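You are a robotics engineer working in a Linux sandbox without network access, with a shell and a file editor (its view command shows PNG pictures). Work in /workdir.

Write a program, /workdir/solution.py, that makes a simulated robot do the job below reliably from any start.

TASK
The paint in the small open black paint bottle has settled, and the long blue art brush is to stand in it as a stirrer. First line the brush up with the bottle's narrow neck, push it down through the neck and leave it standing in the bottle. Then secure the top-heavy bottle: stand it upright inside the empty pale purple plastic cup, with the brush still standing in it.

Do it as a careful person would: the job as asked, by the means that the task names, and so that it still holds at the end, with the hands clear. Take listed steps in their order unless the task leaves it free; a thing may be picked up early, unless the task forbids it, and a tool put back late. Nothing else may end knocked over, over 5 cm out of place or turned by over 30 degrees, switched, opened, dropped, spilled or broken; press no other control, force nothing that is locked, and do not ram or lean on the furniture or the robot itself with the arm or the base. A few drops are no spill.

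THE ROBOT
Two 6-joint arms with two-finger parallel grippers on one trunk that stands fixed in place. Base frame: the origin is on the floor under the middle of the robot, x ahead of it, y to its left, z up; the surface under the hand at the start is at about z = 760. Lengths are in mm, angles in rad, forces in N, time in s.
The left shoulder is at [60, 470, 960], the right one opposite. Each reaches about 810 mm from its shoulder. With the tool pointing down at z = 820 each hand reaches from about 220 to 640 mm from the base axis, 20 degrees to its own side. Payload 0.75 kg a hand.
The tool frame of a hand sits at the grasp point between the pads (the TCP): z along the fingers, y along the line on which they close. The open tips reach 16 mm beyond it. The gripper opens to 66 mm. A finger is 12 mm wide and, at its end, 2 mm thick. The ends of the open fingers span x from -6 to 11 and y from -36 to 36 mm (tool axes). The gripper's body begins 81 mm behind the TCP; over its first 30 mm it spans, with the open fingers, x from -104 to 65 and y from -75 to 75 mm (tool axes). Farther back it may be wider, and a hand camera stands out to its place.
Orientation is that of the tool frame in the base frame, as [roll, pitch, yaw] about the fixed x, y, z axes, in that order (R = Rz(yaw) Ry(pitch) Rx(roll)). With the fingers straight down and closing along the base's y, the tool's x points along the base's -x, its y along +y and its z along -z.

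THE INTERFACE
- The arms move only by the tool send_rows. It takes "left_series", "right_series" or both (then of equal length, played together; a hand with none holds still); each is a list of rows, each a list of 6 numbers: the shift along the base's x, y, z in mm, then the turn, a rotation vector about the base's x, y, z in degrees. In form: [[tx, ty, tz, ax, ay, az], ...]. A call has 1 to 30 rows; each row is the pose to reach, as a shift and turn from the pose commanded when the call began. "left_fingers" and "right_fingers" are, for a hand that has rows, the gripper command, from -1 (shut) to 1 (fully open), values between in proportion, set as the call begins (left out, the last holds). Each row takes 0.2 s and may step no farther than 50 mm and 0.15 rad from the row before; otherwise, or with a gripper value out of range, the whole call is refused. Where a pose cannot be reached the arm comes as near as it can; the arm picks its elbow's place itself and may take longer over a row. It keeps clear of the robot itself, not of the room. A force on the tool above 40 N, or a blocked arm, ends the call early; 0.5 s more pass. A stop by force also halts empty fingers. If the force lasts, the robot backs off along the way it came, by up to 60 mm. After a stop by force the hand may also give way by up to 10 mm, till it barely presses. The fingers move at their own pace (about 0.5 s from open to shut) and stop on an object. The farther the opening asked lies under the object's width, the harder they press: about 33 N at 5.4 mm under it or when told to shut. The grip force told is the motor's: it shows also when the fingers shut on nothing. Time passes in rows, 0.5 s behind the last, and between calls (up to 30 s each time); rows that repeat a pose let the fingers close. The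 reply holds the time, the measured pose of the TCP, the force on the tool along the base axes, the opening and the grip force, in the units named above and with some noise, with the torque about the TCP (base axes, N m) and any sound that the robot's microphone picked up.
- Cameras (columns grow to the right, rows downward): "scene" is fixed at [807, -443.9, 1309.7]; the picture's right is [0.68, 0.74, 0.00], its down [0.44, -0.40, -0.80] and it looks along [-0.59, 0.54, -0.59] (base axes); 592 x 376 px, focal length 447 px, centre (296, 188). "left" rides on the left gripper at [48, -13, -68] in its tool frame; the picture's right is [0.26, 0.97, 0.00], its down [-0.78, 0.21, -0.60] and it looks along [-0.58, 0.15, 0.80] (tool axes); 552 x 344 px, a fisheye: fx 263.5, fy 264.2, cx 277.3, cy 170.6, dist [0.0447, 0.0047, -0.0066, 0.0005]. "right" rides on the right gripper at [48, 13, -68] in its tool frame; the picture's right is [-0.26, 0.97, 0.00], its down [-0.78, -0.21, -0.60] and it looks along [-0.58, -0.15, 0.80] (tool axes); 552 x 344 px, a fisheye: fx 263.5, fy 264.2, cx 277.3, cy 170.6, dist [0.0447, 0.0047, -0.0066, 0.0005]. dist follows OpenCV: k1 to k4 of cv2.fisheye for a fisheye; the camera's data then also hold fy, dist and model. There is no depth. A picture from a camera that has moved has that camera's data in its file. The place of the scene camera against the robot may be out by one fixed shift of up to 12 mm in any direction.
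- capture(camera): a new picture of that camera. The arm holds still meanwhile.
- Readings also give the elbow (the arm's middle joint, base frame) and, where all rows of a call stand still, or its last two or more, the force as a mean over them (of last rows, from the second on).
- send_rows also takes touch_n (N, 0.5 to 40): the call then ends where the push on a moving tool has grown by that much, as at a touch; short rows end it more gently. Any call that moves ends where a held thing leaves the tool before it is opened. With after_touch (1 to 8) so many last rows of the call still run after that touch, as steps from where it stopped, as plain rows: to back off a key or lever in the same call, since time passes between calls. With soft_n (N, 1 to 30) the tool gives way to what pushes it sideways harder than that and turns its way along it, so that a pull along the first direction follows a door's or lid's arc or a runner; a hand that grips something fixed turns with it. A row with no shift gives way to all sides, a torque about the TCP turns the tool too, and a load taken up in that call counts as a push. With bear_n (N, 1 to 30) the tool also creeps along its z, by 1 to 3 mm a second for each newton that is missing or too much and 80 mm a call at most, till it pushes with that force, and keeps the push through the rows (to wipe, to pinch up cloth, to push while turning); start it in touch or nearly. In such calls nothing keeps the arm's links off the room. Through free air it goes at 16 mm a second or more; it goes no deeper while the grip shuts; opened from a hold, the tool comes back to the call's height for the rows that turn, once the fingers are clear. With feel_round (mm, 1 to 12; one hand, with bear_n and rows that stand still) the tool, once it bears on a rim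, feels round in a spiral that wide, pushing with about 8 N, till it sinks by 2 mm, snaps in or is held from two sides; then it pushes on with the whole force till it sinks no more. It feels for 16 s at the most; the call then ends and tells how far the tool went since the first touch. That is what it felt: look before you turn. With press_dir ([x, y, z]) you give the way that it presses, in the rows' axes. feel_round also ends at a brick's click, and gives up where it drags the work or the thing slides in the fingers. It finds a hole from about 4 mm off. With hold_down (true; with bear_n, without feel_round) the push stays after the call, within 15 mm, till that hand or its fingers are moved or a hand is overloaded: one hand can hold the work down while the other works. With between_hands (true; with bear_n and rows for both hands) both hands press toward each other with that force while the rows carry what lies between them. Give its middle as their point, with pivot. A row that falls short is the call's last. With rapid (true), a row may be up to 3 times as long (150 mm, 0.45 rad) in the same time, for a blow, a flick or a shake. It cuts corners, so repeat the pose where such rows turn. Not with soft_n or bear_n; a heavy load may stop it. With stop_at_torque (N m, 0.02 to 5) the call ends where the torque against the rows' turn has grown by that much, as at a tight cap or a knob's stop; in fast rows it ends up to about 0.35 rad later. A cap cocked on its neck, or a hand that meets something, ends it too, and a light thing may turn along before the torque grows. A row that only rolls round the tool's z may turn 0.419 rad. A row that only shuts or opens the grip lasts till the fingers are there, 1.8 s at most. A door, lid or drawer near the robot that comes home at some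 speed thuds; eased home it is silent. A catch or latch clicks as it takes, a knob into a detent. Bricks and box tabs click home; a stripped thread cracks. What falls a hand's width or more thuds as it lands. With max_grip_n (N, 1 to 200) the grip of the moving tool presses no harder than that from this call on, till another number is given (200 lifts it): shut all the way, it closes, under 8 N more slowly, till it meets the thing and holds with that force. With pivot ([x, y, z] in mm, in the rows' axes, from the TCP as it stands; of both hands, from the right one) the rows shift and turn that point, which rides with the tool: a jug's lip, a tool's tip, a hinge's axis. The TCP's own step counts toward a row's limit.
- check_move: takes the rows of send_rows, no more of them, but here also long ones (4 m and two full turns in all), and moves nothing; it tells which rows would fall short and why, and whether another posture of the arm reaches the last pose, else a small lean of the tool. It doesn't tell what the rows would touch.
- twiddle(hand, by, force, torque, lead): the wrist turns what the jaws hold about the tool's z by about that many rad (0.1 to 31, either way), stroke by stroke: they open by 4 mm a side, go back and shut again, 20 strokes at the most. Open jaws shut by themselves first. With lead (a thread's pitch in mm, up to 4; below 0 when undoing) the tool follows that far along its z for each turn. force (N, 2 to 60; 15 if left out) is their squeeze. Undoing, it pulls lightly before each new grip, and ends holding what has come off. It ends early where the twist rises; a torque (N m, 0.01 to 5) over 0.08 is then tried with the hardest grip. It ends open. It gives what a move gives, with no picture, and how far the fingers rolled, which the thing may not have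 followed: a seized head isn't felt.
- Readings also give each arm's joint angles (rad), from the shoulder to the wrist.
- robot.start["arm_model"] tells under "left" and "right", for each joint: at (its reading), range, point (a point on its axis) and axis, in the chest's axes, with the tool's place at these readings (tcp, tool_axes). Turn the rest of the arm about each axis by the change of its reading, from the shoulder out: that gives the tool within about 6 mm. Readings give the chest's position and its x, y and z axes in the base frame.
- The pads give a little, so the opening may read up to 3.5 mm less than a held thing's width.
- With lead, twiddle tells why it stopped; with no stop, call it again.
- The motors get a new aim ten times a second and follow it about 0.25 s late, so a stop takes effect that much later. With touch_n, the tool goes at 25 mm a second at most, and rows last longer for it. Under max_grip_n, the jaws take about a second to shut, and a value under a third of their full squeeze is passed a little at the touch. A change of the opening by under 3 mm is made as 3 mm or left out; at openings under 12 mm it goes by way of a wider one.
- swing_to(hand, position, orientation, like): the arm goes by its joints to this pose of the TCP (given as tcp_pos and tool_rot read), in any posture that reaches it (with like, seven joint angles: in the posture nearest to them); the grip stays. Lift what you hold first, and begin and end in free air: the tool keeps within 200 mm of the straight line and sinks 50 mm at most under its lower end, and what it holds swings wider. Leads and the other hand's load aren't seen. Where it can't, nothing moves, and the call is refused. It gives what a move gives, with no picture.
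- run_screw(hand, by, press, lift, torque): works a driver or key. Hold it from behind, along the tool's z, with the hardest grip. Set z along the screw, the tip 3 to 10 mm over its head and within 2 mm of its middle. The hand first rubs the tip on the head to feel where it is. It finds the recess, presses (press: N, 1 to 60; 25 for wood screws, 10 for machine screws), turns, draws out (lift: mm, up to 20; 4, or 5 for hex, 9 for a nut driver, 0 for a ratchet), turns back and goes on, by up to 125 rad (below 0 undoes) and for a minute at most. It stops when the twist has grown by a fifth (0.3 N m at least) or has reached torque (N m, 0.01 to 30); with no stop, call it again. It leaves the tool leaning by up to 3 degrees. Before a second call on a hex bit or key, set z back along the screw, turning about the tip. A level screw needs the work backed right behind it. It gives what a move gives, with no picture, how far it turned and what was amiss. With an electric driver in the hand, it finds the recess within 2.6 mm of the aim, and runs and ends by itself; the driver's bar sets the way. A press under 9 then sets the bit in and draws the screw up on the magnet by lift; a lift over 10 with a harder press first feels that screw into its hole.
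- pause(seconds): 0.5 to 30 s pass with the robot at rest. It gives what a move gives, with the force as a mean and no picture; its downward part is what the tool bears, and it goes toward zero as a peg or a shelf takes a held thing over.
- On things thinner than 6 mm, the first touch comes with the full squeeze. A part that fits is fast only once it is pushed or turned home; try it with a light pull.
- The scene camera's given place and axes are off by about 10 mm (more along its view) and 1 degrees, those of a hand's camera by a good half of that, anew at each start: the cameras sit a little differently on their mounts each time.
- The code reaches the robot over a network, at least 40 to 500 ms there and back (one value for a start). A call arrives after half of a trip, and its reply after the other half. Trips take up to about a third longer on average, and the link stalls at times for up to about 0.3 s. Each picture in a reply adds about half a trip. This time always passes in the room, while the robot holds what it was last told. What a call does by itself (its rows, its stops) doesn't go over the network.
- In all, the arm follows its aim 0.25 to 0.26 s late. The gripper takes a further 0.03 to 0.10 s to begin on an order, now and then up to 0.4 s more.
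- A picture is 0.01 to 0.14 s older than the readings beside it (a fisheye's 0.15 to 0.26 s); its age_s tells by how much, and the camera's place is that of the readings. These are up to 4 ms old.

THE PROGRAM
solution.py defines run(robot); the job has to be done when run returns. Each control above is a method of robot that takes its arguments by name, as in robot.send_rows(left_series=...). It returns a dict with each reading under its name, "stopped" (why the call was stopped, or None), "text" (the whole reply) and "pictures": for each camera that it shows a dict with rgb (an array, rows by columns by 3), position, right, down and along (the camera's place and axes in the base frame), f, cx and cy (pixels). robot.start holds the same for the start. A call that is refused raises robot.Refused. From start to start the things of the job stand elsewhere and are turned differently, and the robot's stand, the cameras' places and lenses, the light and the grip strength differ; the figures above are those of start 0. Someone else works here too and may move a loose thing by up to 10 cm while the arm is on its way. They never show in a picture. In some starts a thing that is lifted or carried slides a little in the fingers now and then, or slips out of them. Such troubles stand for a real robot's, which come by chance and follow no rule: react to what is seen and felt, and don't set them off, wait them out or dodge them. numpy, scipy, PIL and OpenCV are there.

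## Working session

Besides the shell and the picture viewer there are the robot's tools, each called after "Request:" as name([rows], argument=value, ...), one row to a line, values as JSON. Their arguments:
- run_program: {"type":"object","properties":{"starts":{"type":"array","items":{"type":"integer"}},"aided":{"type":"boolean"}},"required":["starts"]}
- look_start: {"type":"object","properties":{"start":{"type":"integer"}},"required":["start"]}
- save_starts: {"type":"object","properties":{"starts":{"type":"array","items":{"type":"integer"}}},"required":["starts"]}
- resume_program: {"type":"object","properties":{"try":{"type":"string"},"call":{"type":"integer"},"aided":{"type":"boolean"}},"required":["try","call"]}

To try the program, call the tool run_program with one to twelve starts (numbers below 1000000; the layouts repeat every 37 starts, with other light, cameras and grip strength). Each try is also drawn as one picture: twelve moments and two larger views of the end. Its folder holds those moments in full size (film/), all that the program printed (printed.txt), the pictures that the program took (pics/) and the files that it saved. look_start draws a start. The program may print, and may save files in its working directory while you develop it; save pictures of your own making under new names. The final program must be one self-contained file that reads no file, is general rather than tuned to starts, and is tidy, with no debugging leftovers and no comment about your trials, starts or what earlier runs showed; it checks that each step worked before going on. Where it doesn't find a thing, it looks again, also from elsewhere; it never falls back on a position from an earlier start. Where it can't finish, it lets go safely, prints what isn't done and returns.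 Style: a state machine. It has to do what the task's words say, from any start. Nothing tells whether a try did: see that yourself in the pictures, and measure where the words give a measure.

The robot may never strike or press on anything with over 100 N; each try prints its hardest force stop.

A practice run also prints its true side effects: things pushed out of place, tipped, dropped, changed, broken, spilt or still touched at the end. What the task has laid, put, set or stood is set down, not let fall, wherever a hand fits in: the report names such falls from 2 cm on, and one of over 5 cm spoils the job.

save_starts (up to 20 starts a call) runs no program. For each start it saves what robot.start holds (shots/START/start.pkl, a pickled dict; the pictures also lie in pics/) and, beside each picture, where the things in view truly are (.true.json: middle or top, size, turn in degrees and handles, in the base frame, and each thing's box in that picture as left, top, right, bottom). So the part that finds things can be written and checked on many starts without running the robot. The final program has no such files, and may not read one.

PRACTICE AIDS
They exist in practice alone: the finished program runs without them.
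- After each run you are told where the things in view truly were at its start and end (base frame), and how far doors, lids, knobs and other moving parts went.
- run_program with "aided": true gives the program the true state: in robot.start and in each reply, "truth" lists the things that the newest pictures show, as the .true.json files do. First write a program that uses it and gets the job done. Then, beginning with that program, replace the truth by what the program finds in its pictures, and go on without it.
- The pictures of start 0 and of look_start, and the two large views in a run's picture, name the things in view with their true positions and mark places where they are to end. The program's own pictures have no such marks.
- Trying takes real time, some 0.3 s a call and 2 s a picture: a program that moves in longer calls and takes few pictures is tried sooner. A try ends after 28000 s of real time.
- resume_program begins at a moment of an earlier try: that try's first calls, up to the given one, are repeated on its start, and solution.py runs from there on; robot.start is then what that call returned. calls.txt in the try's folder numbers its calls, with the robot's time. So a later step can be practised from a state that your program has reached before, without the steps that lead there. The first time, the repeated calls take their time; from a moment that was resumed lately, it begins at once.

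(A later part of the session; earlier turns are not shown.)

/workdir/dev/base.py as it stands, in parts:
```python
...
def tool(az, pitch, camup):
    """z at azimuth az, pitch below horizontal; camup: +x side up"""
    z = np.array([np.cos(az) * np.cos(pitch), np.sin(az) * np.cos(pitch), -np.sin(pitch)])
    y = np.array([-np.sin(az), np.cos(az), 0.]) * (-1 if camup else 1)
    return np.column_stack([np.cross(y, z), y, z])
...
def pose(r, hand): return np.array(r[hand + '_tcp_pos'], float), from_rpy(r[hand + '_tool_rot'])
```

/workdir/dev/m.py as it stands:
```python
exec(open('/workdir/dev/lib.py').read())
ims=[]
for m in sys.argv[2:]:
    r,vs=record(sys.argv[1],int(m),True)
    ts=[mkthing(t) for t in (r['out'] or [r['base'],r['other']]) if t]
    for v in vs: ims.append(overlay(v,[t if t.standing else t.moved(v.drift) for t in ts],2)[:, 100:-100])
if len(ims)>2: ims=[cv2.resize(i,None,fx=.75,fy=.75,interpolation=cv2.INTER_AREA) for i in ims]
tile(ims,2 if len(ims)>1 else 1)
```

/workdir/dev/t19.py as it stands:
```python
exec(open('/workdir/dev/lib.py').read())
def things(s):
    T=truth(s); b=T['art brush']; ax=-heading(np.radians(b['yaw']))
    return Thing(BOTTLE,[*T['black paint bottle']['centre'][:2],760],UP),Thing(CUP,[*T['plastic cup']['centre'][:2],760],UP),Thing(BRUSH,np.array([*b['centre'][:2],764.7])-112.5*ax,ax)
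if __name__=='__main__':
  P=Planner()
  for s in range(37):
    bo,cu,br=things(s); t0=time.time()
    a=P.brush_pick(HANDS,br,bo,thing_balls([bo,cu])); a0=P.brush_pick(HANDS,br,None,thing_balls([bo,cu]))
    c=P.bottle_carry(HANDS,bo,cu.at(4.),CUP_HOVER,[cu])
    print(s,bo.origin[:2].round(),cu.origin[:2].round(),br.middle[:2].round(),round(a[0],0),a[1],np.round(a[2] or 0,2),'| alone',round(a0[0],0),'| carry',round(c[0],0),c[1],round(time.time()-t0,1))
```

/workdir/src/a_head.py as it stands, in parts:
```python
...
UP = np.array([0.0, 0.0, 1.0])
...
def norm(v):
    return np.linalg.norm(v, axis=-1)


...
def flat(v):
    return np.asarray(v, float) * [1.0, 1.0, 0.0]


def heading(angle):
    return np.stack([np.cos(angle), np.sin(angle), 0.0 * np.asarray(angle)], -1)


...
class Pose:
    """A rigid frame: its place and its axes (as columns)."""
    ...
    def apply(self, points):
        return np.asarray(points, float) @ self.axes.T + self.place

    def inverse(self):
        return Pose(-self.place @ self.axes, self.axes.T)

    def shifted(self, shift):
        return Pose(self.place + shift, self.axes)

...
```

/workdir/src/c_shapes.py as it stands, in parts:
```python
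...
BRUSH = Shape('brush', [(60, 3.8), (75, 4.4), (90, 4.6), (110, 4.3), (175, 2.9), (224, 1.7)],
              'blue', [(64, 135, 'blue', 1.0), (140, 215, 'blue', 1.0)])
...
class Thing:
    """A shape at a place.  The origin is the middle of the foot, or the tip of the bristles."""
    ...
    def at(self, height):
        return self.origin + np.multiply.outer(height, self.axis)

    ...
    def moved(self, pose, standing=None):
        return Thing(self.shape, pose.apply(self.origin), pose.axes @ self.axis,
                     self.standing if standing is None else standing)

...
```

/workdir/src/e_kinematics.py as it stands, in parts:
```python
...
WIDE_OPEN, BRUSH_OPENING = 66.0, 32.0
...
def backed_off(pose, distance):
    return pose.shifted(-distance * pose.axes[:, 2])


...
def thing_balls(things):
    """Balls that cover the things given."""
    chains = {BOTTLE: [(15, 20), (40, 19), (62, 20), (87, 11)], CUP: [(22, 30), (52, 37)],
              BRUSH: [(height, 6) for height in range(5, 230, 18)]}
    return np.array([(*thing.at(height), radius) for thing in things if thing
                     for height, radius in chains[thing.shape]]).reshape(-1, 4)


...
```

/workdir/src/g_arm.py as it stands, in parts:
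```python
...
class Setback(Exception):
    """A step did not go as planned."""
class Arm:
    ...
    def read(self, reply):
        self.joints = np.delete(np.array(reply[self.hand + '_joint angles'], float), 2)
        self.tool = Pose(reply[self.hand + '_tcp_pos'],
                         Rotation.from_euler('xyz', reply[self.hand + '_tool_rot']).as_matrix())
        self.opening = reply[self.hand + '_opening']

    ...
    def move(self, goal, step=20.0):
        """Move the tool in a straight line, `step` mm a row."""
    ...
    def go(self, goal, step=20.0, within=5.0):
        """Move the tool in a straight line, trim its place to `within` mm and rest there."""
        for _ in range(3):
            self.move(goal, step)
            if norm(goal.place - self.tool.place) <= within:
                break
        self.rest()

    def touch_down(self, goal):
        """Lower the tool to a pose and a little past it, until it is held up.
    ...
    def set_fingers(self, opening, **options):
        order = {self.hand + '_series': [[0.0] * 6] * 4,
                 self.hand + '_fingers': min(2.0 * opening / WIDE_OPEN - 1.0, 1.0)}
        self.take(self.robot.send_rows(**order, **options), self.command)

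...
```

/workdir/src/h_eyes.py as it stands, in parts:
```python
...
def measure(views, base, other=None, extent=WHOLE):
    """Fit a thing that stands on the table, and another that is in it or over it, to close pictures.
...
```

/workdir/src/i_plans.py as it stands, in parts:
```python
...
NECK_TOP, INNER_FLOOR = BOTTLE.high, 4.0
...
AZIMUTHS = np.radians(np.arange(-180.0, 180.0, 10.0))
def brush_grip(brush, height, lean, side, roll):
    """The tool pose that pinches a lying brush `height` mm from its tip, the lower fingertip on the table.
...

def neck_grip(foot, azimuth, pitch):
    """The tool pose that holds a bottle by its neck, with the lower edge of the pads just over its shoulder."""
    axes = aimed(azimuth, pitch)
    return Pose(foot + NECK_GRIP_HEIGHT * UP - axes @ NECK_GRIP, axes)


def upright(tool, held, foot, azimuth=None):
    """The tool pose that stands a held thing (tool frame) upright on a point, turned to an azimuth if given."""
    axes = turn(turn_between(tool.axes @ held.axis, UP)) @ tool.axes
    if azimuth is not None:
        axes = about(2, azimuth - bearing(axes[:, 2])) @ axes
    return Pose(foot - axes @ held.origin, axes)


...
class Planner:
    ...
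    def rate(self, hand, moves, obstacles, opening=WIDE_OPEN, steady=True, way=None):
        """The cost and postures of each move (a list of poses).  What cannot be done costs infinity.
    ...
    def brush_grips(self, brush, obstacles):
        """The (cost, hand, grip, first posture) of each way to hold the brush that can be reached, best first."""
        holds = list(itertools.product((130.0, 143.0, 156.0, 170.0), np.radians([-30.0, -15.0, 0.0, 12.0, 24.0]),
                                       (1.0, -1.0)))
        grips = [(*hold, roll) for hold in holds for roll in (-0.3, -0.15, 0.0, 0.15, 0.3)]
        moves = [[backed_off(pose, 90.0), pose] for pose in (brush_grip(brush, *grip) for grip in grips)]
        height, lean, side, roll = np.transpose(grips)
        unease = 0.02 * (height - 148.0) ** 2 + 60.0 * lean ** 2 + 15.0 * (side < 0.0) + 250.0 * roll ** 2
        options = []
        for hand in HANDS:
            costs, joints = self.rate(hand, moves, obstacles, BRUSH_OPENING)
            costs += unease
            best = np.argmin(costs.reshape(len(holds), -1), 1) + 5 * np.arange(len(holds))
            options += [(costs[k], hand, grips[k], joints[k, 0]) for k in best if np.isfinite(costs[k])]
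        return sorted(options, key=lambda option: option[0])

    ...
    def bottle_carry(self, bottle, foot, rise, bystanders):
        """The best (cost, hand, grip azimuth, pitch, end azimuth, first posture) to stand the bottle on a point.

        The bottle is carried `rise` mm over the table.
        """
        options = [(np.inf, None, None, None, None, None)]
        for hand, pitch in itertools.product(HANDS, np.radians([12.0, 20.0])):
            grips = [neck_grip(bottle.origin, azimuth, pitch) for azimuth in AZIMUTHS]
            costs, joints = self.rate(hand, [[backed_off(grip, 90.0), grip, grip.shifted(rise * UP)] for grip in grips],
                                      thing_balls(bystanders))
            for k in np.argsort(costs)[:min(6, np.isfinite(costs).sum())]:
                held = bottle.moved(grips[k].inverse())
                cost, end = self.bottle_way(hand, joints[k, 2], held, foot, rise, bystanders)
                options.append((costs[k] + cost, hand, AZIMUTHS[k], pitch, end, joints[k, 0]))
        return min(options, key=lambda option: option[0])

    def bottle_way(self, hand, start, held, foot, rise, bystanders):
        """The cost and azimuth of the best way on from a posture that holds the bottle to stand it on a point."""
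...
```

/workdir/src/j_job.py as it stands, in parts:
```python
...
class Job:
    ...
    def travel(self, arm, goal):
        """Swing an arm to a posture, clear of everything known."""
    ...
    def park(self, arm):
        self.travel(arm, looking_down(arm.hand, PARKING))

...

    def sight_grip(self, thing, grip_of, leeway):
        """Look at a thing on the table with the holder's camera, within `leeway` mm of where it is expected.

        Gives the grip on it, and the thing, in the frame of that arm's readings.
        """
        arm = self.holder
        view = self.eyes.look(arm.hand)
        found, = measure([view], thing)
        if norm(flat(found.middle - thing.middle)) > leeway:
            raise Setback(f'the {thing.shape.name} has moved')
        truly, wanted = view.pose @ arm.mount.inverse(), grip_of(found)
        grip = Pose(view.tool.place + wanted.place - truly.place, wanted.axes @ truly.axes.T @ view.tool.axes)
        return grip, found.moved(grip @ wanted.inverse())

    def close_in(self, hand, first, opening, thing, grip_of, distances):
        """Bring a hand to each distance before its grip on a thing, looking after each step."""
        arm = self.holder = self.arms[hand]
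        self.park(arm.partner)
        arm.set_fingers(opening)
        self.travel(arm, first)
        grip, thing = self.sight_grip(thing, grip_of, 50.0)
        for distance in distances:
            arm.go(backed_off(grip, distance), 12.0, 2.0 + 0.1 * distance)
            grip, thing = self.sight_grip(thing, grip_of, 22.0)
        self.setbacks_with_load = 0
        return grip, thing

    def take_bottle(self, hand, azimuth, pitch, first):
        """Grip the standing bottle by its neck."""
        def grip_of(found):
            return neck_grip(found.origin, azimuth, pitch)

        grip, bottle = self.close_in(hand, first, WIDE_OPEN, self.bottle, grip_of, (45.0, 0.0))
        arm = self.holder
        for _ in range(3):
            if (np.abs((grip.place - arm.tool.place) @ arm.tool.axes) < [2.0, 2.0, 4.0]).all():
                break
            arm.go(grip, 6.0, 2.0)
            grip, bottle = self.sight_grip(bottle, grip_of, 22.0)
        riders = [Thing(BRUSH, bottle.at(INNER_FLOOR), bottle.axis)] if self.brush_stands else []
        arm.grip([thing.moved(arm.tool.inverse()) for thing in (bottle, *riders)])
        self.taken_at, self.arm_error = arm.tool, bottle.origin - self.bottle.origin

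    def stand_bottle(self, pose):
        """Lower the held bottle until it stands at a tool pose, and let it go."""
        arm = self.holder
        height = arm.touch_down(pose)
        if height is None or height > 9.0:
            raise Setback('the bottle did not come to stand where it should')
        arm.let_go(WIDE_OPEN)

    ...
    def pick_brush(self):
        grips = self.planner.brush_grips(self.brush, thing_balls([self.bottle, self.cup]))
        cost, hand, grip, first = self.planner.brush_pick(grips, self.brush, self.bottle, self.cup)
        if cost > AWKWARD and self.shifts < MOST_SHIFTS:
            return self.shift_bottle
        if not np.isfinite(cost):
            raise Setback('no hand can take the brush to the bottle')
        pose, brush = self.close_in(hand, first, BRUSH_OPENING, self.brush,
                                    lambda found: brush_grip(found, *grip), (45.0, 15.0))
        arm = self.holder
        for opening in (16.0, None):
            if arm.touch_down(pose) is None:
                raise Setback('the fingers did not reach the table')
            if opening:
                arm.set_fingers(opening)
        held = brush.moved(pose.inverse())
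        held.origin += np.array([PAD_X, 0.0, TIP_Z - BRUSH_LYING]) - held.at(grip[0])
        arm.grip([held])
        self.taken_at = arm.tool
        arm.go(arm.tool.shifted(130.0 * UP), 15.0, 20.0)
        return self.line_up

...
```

View /workdir/dev/g.png

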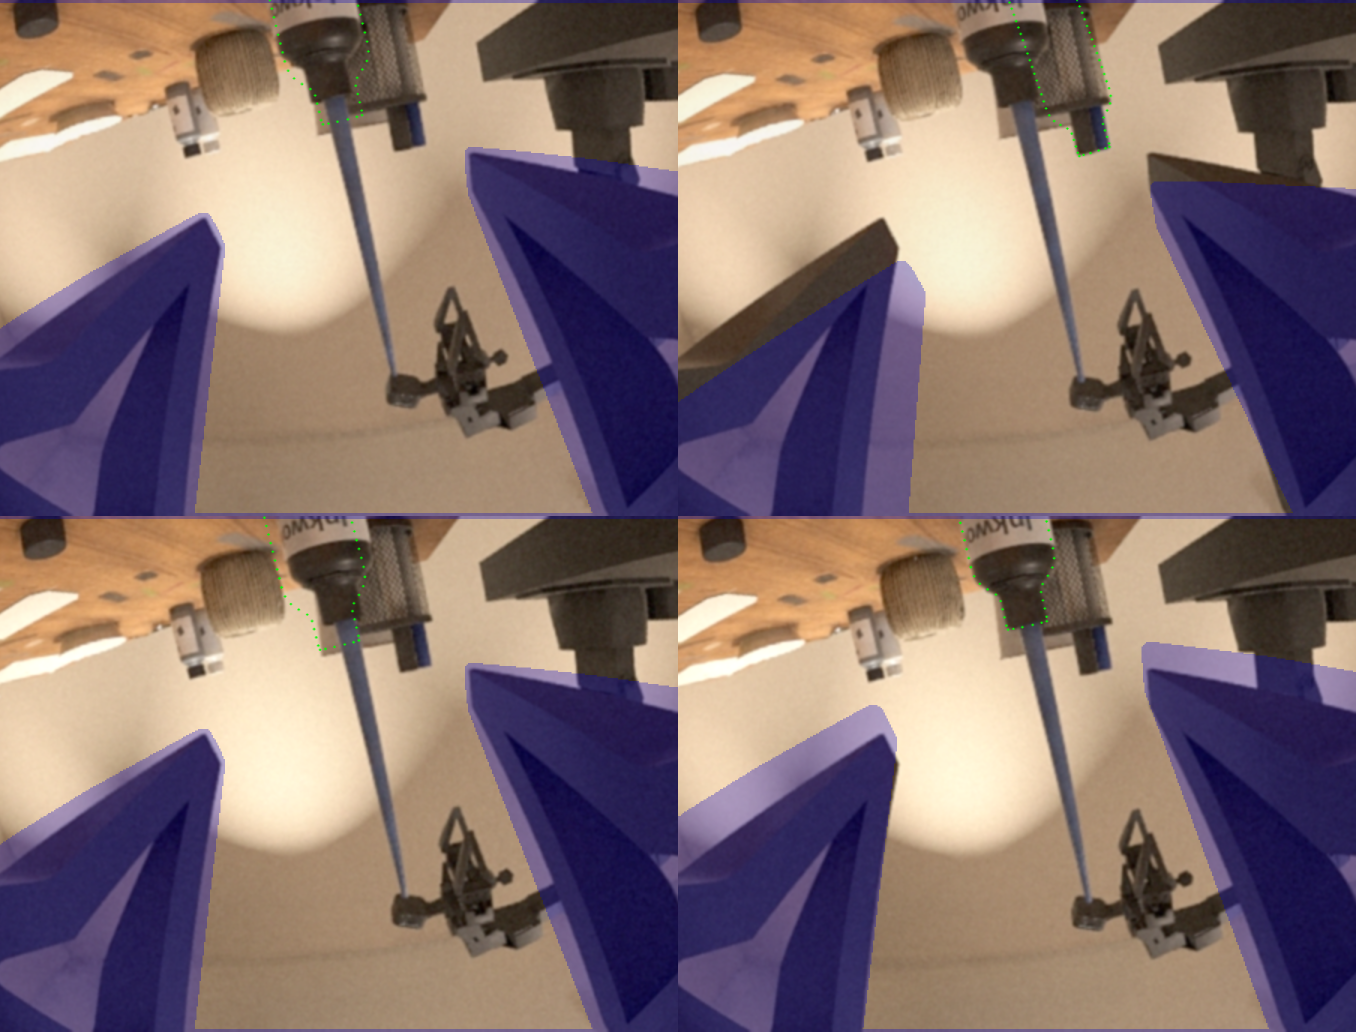

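```bash
cd /workdir && python dev/m.py 018_start12 0 1 2>&1 | tail -3; ls runs/018_start12; tail -20 runs/018_start12/printed.txt | cut -c1-200
```

```text
calls.txt
debug.txt
film
film.png
log.pkl
pics
printed.txt
room.npy
solution.py
state_0.pkl
state_21.pkl
state_28.pkl
state_31.pkl
state_32.pkl
state_33.pkl
state_34.pkl
state_35.pkl
state_36.pkl
state_37.pkl
state_38.pkl
state_39.pkl
state_40.pkl
state_41.pkl
state_42.pkl
state_43.pkl
state_44.pkl
state_45.pkl
state_46.pkl
pick_brush: the brush has moved
recover: 1.003030303030303 is not a number from -1 to 1
recover: 1.003030303030303 is not a number from -1 to 1
recover: 1.003030303030303 is not a number from -1 to 1
recover: 1.003030303030303 is not a number from -1 to 1
recover: 1.003030303030303 is not a number from -1 to 1
recover: 1.003030303030303 is not a number from -1 to 1
recover: 1.003030303030303 is not a number from -1 to 1
recover: 1.003030303030303 is not a number from -1 to 1
recover: 1.003030303030303 is not a number from -1 to 1
recover: 1.003030303030303 is not a number from -1 to 1
recover: 1.003030303030303 is not a number from -1 to 1
recover: 1.003030303030303 is not a number from -1 to 1
recover: 1.003030303030303 is not a number from -1 to 1
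recover: 1.003030303030303 is not a number from -1 to 1
recover: 1.003030303030303 is not a number from -1 to 1
recover: 1.003030303030303 is not a number from -1 to 1
recover: 1.003030303030303 is not a number from -1 to 1
Not done: the brush does not stand in the bottle, and the bottle is not in the cup.
```

View /workdir/dev/g.png

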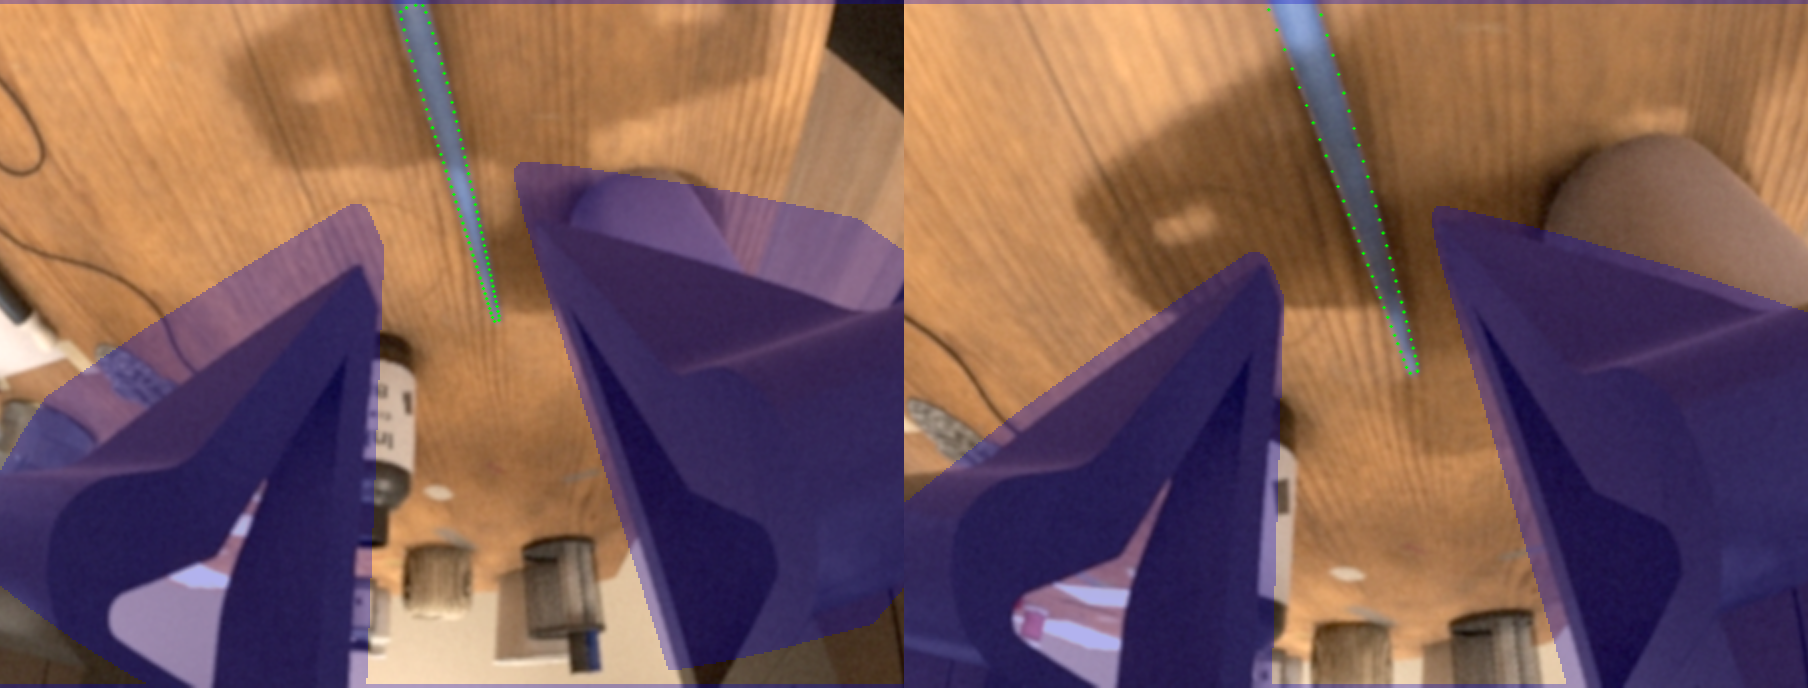

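```bash
cd /workdir && python - <<'E'
s=open('src/i_plans.py').read()
s=s.replace('''def neck_grip(foot, azimuth, pitch):''','''def brush_approach(brush, grip):
    """The poses that lead to a grip on the brush.  From the first, the hand's camera sees both ends of the handle."""
    ends = grip.inverse().apply(brush.at(np.array([BRUSH.low, BRUSH.high])))
    aside = max(ends[:, 0].max() - 25.0, 0.0) * brush.axis / (brush.axis @ grip.axes[:, 0])
    return [backed_off(grip, 90.0).shifted(aside), backed_off(grip, 45.0), grip]


def neck_grip(foot, azimuth, pitch):''')
s=s.replace('''def upright(tool, held, foot, azimuth=None):''','''def neck_approach(foot, azimuth, pitch):
    """The poses that lead to a grip on the neck.  From the first, the hand's camera sees the whole bottle."""
    grip = neck_grip(foot, azimuth, pitch)
    return [neck_grip(foot - 100.0 * heading(azimuth), azimuth, 0.42), backed_off(grip, 45.0), grip]


def upright(tool, held, foot, azimuth=None):''')
s=s.replace('''        moves = [[backed_off(pose, 90.0), pose] for pose in (brush_grip(brush, *grip) for grip in grips)]
''','''        moves = [brush_approach(brush, brush_grip(brush, *grip)) for grip in grips]
''')
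s=s.replace('''            grips = [neck_grip(bottle.origin, azimuth, pitch) for azimuth in AZIMUTHS]
            costs, joints = self.rate(hand, [[backed_off(grip, 90.0), grip, grip.shifted(rise * UP)] for grip in grips],
                                      thing_balls(bystanders))
            for k in np.argsort(costs)[:min(6, np.isfinite(costs).sum())]:
                held = bottle.moved(grips[k].inverse())
                cost, end = self.bottle_way(hand, joints[k, 2], held, foot, rise, bystanders)
''','''            moves = [neck_approach(bottle.origin, azimuth, pitch) for azimuth in AZIMUTHS]
            costs, joints = self.rate(hand, [[*move, move[-1].shifted(rise * UP)] for move in moves],
                                      thing_balls(bystanders))
            for k in np.argsort(costs)[:min(6, np.isfinite(costs).sum())]:
                held = bottle.moved(moves[k][-1].inverse())
                cost, end = self.bottle_way(hand, joints[k, -1], held, foot, rise, bystanders)
''')
open('src/i_plans.py','w').write(s)

s=open('src/h_eyes.py').read()
s+='''

class Approach:
    """A hand's way to its grip on a thing that stands on the table, steered by the hand's own camera.

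    `error` is how the hand lies off its readings: a shift, and a turn about the TCP.  `grip` and
    `aim` are the tool pose to reach and the thing, both in the frame of those readings.
    """

    def __init__(self, eyes, arm, thing, grip_of):
        self.eyes, self.arm, self.thing, self.grip_of = eyes, arm, thing, grip_of
        self.error = self.grip = self.aim = None

    def look(self, leeway):
        """Find the thing anew, within `leeway` mm of where it was."""
        view = self.eyes.look(self.arm.hand)
        if self.error:
            view.pivot, view.slack = view.tool.place + self.error.place, (5.0, 0.03)
            view.given = view.pose = Pose(view.pivot, self.error.axes @ view.tool.axes) @ self.arm.mount
        found, = measure([view], self.thing)
        if norm(flat(found.middle - self.thing.middle)) > leeway:
            raise Setback(f'the {found.shape.name} has moved')
        truly, wanted = view.pose @ self.arm.mount.inverse(), self.grip_of(found)
        self.thing, self.error = found, Pose(truly.place - view.tool.place, truly.axes @ view.tool.axes.T)
        self.grip = Pose(wanted.place - self.error.place, self.error.axes.T @ wanted.axes)
        self.aim = found.moved(self.grip @ wanted.inverse())
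'''
open('src/h_eyes.py','w').write(s)

s=open('src/j_job.py').read()
a=s.index('    def sight_grip(');b=s.index('    def stand_bottle(')
s=s[:a]+'''    def close_in(self, hand, first, opening, thing, grip_of, distances):
        """Bring a hand to each distance before its grip on a thing, looking after each step."""
        arm = self.holder = self.arms[hand]
        self.park(arm.partner)
        arm.set_fingers(opening)
        self.travel(arm, first)
        approach = Approach(self.eyes, arm, thing, grip_of)
        approach.look(min(32.0 + 4.0 * self.setbacks, 50.0))
        for distance in distances:
            arm.go(backed_off(approach.grip, distance), 12.0, 2.0 + 0.1 * distance)
            approach.look(20.0)
        self.setbacks_with_load = 0
        return approach

    def take_bottle(self, hand, azimuth, pitch, first):
        """Grip the standing bottle by its neck."""
        approach = self.close_in(hand, first, WIDE_OPEN, self.bottle,
                                 lambda found: neck_grip(found.origin, azimuth, pitch), (45.0, 0.0))
        arm = self.holder
        for _ in range(3):
            if (np.abs((approach.grip.place - arm.tool.place) @ arm.tool.axes) < [2.0, 2.0, 4.0]).all():
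                break
            arm.go(approach.grip, 6.0, 2.0)
            approach.look(20.0)
        bottle = approach.aim
        riders = [Thing(BRUSH, bottle.at(INNER_FLOOR), bottle.axis)] if self.brush_stands else []
        arm.grip([thing.moved(arm.tool.inverse()) for thing in (bottle, *riders)])
        self.taken_at, self.arm_error = arm.tool, bottle.origin - self.bottle.origin

'''+s[b:]
s=s.replace('''        pose, brush = self.close_in(hand, first, BRUSH_OPENING, self.brush,
                                    lambda found: brush_grip(found, *grip), (45.0, 15.0))
        arm = self.holder
        for opening in (16.0, None):
            if arm.touch_down(pose) is None:''','''        approach = self.close_in(hand, first, BRUSH_OPENING, self.brush,
                                 lambda found: brush_grip(found, *grip), (45.0, 15.0))
        arm = self.holder
        for opening in (16.0, None):
            if arm.touch_down(approach.grip) is None:''')
s=s.replace("held = brush.moved(pose.inverse())","held = approach.aim.moved(approach.grip.inverse())")
open('src/j_job.py','w').write(s)
E
./mk d; cat dev/t21.py; time python dev/t21.py 0 2>&1 | tail -42
```

```text
1872 solution.py
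exec(open('/workdir/dev/t19.py').read().split("if __name__")[0])
P=Planner(); P.room.bare[:]=100; P.room.bare[:2]=0
rng=np.random.default_rng(1)
def one(s,bo,cu,br,quiet=False):
    t0=time.time(); G=P.brush_grips(br,thing_balls([bo,cu])); a=P.brush_pick(G,br,bo,cu)
    c=P.bottle_carry(bo,cu.at(4.),CUP_HOVER,[cu]); sh=''
    if a[0]>110 or c[0]>110: z=P.bottle_shift(bo,cu,br); sh=(round(z[0]),(z[1]-bo.origin)[:2].round().tolist(),z[2][1]) if np.isfinite(z[0]) else 'NONE'
    if sh or not quiet: print(s,bo.origin[:2].round(),cu.origin[:2].round(),br.middle[:2].round(),round(a[0],0),a[1],np.round(a[2] or 0,2),'| alone',G and round(G[0][0],0),'| carry',round(c[0],0),c[1],sh,round(time.time()-t0,1))
for s in range(37):
    bo,cu,br=things(s)
    if sys.argv[1]=='0': one(s,bo,cu,br,len(sys.argv)>2); continue
    for k in range(3):
        for _ in range(100):
            T=[bo,cu,br]; T[k]=T[k].moved(Pose().turned(UP*rng.uniform(-.4,.4),T[k].middle).shifted(heading(rng.uniform(0,7))*rng.uniform(50,100)))
            if ball_gaps(thing_balls([T[k]]),thing_balls(T[:k]+T[k+1:])).min()>15 and 290<T[k].middle[0]<560: break
        one((s,k),*T,True)
0 [450. 191.] [413.  37.] [ 438. -106.] 108.0 right [143.     0.     1.    -0.15] | alone 6.0 | carry 6.0 left  0.4
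1 [428. 118.] [373. -53.] [ 468. -205.] 5.0 right [156.   0.   1.   0.] | alone 1.0 | carry 9.0 left  0.3
2 [500. 195.] [397.  -4.] [ 486. -164.] inf None 0 | alone 6.0 | carry 8.0 left (70, [-69.0, -58.0], 'left') 11.8
3 [382. 142.] [298.  23.] [ 397. -208.] 10.0 right [156.   0.   1.   0.] | alone 1.0 | carry 11.0 left  0.2
4 [500. 181.] [388. 142.] [462. -83.] inf None 0 | alone 11.0 | carry 11.0 left (110, [16.0, -89.0], 'left') 7.8
5 [451.  55.] [387. -43.] [ 503. -129.] 44.0 right [143.     0.     1.    -0.15] | alone 8.0 | carry 6.0 left  0.3
6 [477.  57.] [305.  86.] [444. -94.] 12.0 right [156.    -0.26   1.     0.  ] | alone 5.0 | carry 14.0 left  0.4
7 [436.  97.] [309. -53.] [ 451. -223.] 5.0 right [143.   0.   1.   0.] | alone 1.0 | carry 12.0 left  0.3
8 [424. 116.] [351. -69.] [ 488. -160.] 11.0 right [156.     0.     1.    -0.15] | alone 6.0 | carry 10.0 left  0.2
9 [480. 199.] [327. 101.] [373. -92.] 128.0 left [143.    -0.26   1.    -0.15] | alone 1.0 | carry 11.0 left (74, [-45.0, -78.0], 'left') 10.6
10 [441.  55.] [416. -98.] [ 450. -182.] 41.0 right [170.     0.     1.     0.15] | alone 38.0 | carry 9.0 left  0.2
11 [509.  65.] [ 437. -107.] [ 334. -129.] 38.0 right [143.     0.     1.    -0.15] | alone 23.0 | carry 21.0 left  0.4
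12 [442.  89.] [325.  24.] [389.  -9.] 129.0 right [130.    -0.26   1.     0.  ] | alone 56.0 | carry 11.0 left (133, [18.0, -30.0], 'left') 6.5
13 [418. -10.] [392.  89.] [ 407. -218.] 8.0 right [156.     0.     1.    -0.15] | alone 7.0 | carry 8.0 right  0.2
14 [374. 120.] [374.  18.] [473.  18.] 90.0 left [156.     0.42  -1.     0.15] | alone 83.0 | carry 10.0 left  0.2
15 [500. -34.] [370.  63.] [ 378. -219.] 21.0 right [156.   0.  -1.   0.] | alone 16.0 | carry 9.0 right  0.4
16 [385.  94.] [349.  16.] [ 448. -182.] 24.0 right [156.     0.21   1.    -0.15] | alone 1.0 | carry 11.0 left  0.3
17 [494. 123.] [381. 176.] [359. -58.] 52.0 left [143.    0.    1.    0.3] | alone 14.0 | carry 22.0 left  0.4
18 [461.  91.] [322.  76.] [391. -52.] 21.0 right [143.     0.21   1.    -0.15] | alone 11.0 | carry 12.0 left  0.4
19 [416. 136.] [328.  38.] [463. -33.] 69.0 right [156.    0.    1.   -0.3] | alone 22.0 | carry 10.0 left  0.4
20 [477.  85.] [433. -28.] [ 368. -166.] 8.0 right [156.   0.   1.   0.] | alone 1.0 | carry 7.0 left  0.3
21 [486. -72.] [300.  73.] [423.  32.] 54.0 left [156.     0.21  -1.     0.  ] | alone 32.0 | carry 14.0 right  0.5
22 [496.  63.] [339. -11.] [ 449. -111.] 10.0 right [143.     0.     1.     0.15] | alone 6.0 | carry 11.0 left  0.4
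23 [506.  50.] [330.  -4.] [ 386. -197.] 4.0 right [143.   0.   1.   0.] | alone 1.0 | carry 12.0 left  0.4
24 [438. 165.] [ 346. -123.] [ 460. -168.] 61.0 right [143.   0.   1.   0.] | alone 6.0 | carry 12.0 left  0.4
25 [453.  60.] [298.   3.] [ 458. -105.] 10.0 right [143.     0.     1.    -0.15] | alone 6.0 | carry 13.0 left  0.4
26 [465. 144.] [353.  97.] [ 478. -206.] 43.0 right [156.   0.   1.   0.] | alone 1.0 | carry 10.0 left  0.4
27 [431. 156.] [ 375. -147.] [396. -32.] 73.0 left [143.    -0.26   1.    -0.15] | alone 22.0 | carry 24.0 left  0.3
28 [473.  36.] [385.  71.] [373. -99.] 9.0 right [143.     0.     1.    -0.15] | alone 7.0 | carry 34.0 right  0.3
29 [477.  41.] [395. 141.] [357. -87.] 3.0 right [143.   0.   1.   0.] | alone 1.0 | carry 25.0 right  0.3
30 [448.  68.] [402. -13.] [ 435. -196.] 16.0 right [170.   0.   1.   0.] | alone 1.0 | carry 11.0 left  0.2
31 [416. -20.] [ 353. -153.] [ 493. -106.] 50.0 right [143.     0.     1.    -0.15] | alone 14.0 | carry 19.0 left  0.3
32 [496.  56.] [398.  73.] [467. -63.] 27.0 right [143.     0.     1.     0.15] | alone 16.0 | carry 46.0 left  0.3
33 [475. 121.] [457.  43.] [ 485. -264.] 36.0 right [156.     0.21   1.     0.  ] | alone 1.0 | carry 12.0 left  0.2
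34 [494.  36.] [378. 129.] [325. -89.] 3.0 right [143.   0.   1.   0.] | alone 1.0 | carry 12.0 right  0.2
35 [426.  94.] [298.  20.] [ 466. -136.] 8.0 right [143.   0.   1.   0.] | alone 6.0 | carry 13.0 left  0.2
36 [490.  80.] [383. 142.] [498. -82.] 34.0 right [156.    -0.26   1.    -0.15] | alone 13.0 | carry 27.0 left  0.3
real	0m47.720s
user	0m47.611s
sys	0m0.108s
```

Request:
run_program(starts=[12,3,0,14], aided=true)

```text
start 12: the program ran to its end; ended at 214 s after 166 calls; force stops 0; side effects: none; picture: runs/019_start12/film.png
truly, at the start (base frame, mm): art brush middle [391.0, -38.0, 765.0], turned -86.0 degrees; paint black top [442.0, 89.0, 764.0], turned 17.0 degrees; black paint bottle middle [442.0, 89.0, 808.0], turned 17.0 degrees; lilac cup top [325.0, 24.0, 764.0], turned 163.0 degrees; marker pen cap middle [342.0, 438.0, 877.0], turned 90.0 degrees; marker pen cap middle [327.0, 452.0, 877.0], turned 90.0 degrees; lid middle [520.0, 240.0, 768.0], turned 90.0 degrees; marker pen middle [342.0, 438.0, 827.0], turned 90.0 degrees; plastic cup middle [325.0, 24.0, 797.0], turned 163.0 degrees; marker pen middle [327.0, 452.0, 827.0], turned 90.0 degrees; pen pot middle [350.0, 460.0, 809.0], turned 90.0 degrees; ball of twine middle [480.0, 450.0, 795.0], turned 90.0 degrees; mask cut-out middle [595.0, 95.0, 761.0], turned -180.0 degrees; black lacing cord middle [560.0, -5.0, 761.0]; blank tag middle [660.0, 345.0, 761.0], turned 90.0 degrees; rinse jar middle [720.0, 135.0, 813.0], turned 90.0 degrees
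truly, at the end (base frame, mm): art brush middle [324.0, 24.0, 880.0], turned -24.0 degrees; paint black top [327.0, 23.0, 768.0], turned -33.0 degrees; black paint bottle middle [327.0, 23.0, 812.0], turned -33.0 degrees; lilac cup top [325.0, 24.0, 764.0], turned 163.0 degrees
truly, parts that move: punch lever turns from 0 (shut) to 24 (open) degrees: -0 at the start, -0 to -0 on the way, -0 at the end; punch pin slides from 0 (shut) to 6 (open) mm: -0 at the start, -0 to -0 on the way, -0 at the end
The brush stands in the bottle, and the bottle stands in the cup.

start 3: the program ran to its end; ended at 211 s after 156 calls; force stops 0; side effects: none; picture: runs/019_start3/film.png
truly, at the start (base frame, mm): art brush middle [368.0, -207.0, 765.0], turned 178.0 degrees; paint black top [382.0, 142.0, 764.0], turned 28.0 degrees; black paint bottle middle [382.0, 142.0, 808.0], turned 28.0 degrees; lilac cup top [298.0, 23.0, 764.0], turned 174.0 degrees; marker pen cap middle [342.0, 338.0, 877.0], turned 90.0 degrees; marker pen cap middle [327.0, 352.0, 877.0], turned 90.0 degrees; ball of twine middle [480.0, 350.0, 795.0], turned 90.0 degrees; marker pen middle [342.0, 338.0, 827.0], turned 90.0 degrees; marker pen middle [327.0, 352.0, 827.0], turned 90.0 degrees; pen pot middle [350.0, 360.0, 809.0], turned 90.0 degrees; lid middle [520.0, 140.0, 768.0], turned 90.0 degrees; plastic cup middle [298.0, 23.0, 797.0], turned 174.0 degrees; lid middle [600.0, 470.0, 852.0], turned 90.0 degrees; slop tub middle [370.0, 500.0, 817.0], turned 90.0 degrees; blank tag middle [660.0, 245.0, 761.0], turned 90.0 degrees; grey paint bottle middle [600.0, 470.0, 808.0], turned 90.0 degrees
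truly, at the end (base frame, mm): art brush middle [299.0, 23.0, 881.0], turned 88.0 degrees; paint black top [299.0, 26.0, 768.0], turned 58.0 degrees; black paint bottle middle [299.0, 26.0, 812.0], turned 58.0 degrees; lilac cup top [298.0, 23.0, 764.0], turned 174.0 degrees; marker pen cap middle [342.0, 338.0, 877.0], turned 90.0 degrees; slop tub middle [370.0, 500.0, 817.0], turned 90.0 degrees; pen pot middle [350.0, 360.0, 809.0], turned 90.0 degrees; ball of twine middle [480.0, 350.0, 795.0], turned 90.0 degrees; grey paint bottle middle [600.0, 470.0, 808.0], turned 90.0 degrees; punch lever middle [593.0, -270.0, 826.0], turned to -0.0 degrees (shut 0.0, open 24.0)
truly, parts that move: punch lever turns from 0 (shut) to 24 (open) degrees: -0 at the start, -0 to -0 on the way, -0 at the end; punch pin slides from 0 (shut) to 6 (open) mm: -0 at the start, -0 to -0 on the way, -0 at the end
The brush stands in the bottle, and the bottle stands in the cup.

start 0: the program ran to its end; ended at 317 s after 241 calls; force stops 0; side effects: none; picture: runs/019_start0/film.png
truly, at the start (base frame, mm): art brush middle [449.0, -134.0, 765.0], turned -69.0 degrees; paint black top [450.0, 191.0, 764.0], turned 84.0 degrees; black paint bottle middle [450.0, 191.0, 808.0], turned 84.0 degrees; lilac cup top [413.0, 37.0, 764.0], turned -160.0 degrees; marker pen cap middle [342.0, 338.0, 877.0], turned 90.0 degrees; marker pen cap middle [327.0, 352.0, 877.0], turned 90.0 degrees; plastic cup middle [413.0, 37.0, 797.0], turned -160.0 degrees; black lacing cord middle [560.0, -105.0, 761.0]; marker pen middle [342.0, 338.0, 827.0], turned 90.0 degrees; marker pen middle [327.0, 352.0, 827.0], turned 90.0 degrees; punch lever middle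 [593.0, -270.0, 826.0], turned to -0.0 degrees (shut 0.0, open 24.0); awl middle [618.0, -142.0, 767.0], turned -93.0 degrees; pen pot middle [350.0, 360.0, 809.0], turned 90.0 degrees; mask cut-out middle [595.0, -5.0, 761.0], turned -180.0 degrees; ball of twine middle [480.0, 350.0, 795.0], turned 90.0 degrees; lever punch middle [602.0, -270.0, 782.0], turned 90.0 degrees
truly, at the end (base frame, mm): art brush middle [415.0, 30.0, 880.0], turned 110.0 degrees; paint black top [414.0, 33.0, 768.0], turned 130.0 degrees; black paint bottle middle [414.0, 33.0, 812.0], turned 130.0 degrees; lilac cup top [413.0, 37.0, 764.0], turned -160.0 degrees; marker pen cap middle [327.0, 352.0, 877.0], turned 90.0 degrees; marker pen cap middle [342.0, 338.0, 877.0], turned 91.0 degrees; marker pen middle [327.0, 352.0, 827.0], turned 90.0 degrees; marker pen middle [342.0, 338.0, 827.0], turned 91.0 degrees; slop tub middle [370.0, 500.0, 817.0], turned 90.0 degrees; pen pot middle [350.0, 360.0, 809.0], turned 90.0 degrees; ball of twine middle [480.0, 350.0, 795.0], turned 90.0 degrees; lid middle [600.0, 470.0, 852.0], turned 90.0 degrees; lid middle [600.0, 540.0, 852.0], turned 90.0 degrees; grey paint bottle middle [600.0, 470.0, 808.0], turned 90.0 degrees; punch lever middle [593.0, -270.0, 826.0], turned to -0.0 degrees (shut 0.0, open 24.0); white paint bottle middle [600.0, 540.0, 808.0], turned 90.0 degrees
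truly, parts that move: punch lever turns from 0 (shut) to 24 (open) degrees: -0 at the start, -0 to -0 on the way, -0 at the end; punch pin slides from 0 (shut) to 6 (open) mm: -0 at the start, -0 to -0 on the way, -0 at the end
pick_brush: the fingers did not close on the brush
carry_bottle: the pictures do not agree on the bottle
The brush stands in the bottle, and the bottle stands in the cup.

start 14: the program ran to its end; ended at 519 s after 413 calls; force stops 0; side effects: none; picture: runs/019_start14/film.png
truly, at the start (base frame, mm): art brush middle [483.0, -10.0, 765.0], turned -70.0 degrees; paint black top [374.0, 120.0, 764.0], turned -172.0 degrees; black paint bottle middle [374.0, 120.0, 808.0], turned -172.0 degrees; lilac cup top [374.0, 18.0, 764.0], turned 102.0 degrees; marker pen cap middle [342.0, 338.0, 877.0], turned 90.0 degrees; marker pen cap middle [327.0, 352.0, 877.0], turned 90.0 degrees; plastic cup middle [374.0, 18.0, 797.0], turned 102.0 degrees; marker pen middle [342.0, 338.0, 827.0], turned 90.0 degrees; marker pen middle [327.0, 352.0, 827.0], turned 90.0 degrees; pen pot middle [350.0, 360.0, 809.0], turned 90.0 degrees; ball of twine middle [480.0, 350.0, 795.0], turned 90.0 degrees; black lacing cord middle [560.0, -105.0, 761.0]; slop tub middle [370.0, 500.0, 817.0], turned 90.0 degrees; mask cut-out middle [595.0, -5.0, 761.0], turned -180.0 degrees; lid middle [520.0, 140.0, 768.0], turned 90.0 degrees; awl middle [618.0, -142.0, 767.0], turned -93.0 degrees
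truly, at the end (base frame, mm): art brush middle [483.0, -10.0, 765.0], turned -70.0 degrees; paint black top [374.0, 120.0, 764.0], turned -172.0 degrees; black paint bottle middle [374.0, 120.0, 808.0], turned -172.0 degrees; lilac cup top [374.0, 18.0, 764.0], turned 102.0 degrees; marker pen cap middle [327.0, 352.0, 877.0], turned 90.0 degrees; marker pen cap middle [342.0, 338.0, 877.0], turned 90.0 degrees; marker pen middle [327.0, 352.0, 827.0], turned 90.0 degrees; marker pen middle [342.0, 338.0, 827.0], turned 90.0 degrees; slop tub middle [370.0, 500.0, 817.0], turned 90.0 degrees; pen pot middle [350.0, 360.0, 809.0], turned 90.0 degrees; ball of twine middle [480.0, 350.0, 795.0], turned 90.0 degrees; lid middle [600.0, 470.0, 852.0], turned 90.0 degrees; grey paint bottle middle [600.0, 470.0, 808.0], turned 90.0 degrees; punch lever middle [593.0, -270.0, 826.0], turned to -0.0 degrees (shut 0.0, open 24.0)
truly, parts that move: punch lever turns from 0 (shut) to 24 (open) degrees: -0 at the start, -0 to -0 on the way, -0 at the end
shift_bottle: there is no better place for the bottle
pick_brush: no hand can take the brush to the bottle
pick_brush: no hand can take the brush to the bottle
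pick_brush: no hand can take the brush to the bottle
pick_brush: no hand can take the brush to the bottle
pick_brush: no hand can take the brush to the bottle
pick_brush: no hand can take the brush to the bottle
pick_brush: no hand can take the brush to the bottle
pick_brush: no hand can take the brush to the bottle
pick_brush: no hand can take the brush to the bottle
pick_brush: no hand can take the brush to the bottle
pick_brush: no hand can take the brush to the bottle
pick_brush: no hand can take the brush to the bottle
Not done: the brush does not stand in the bottle, and the bottle is not in the cup.
```

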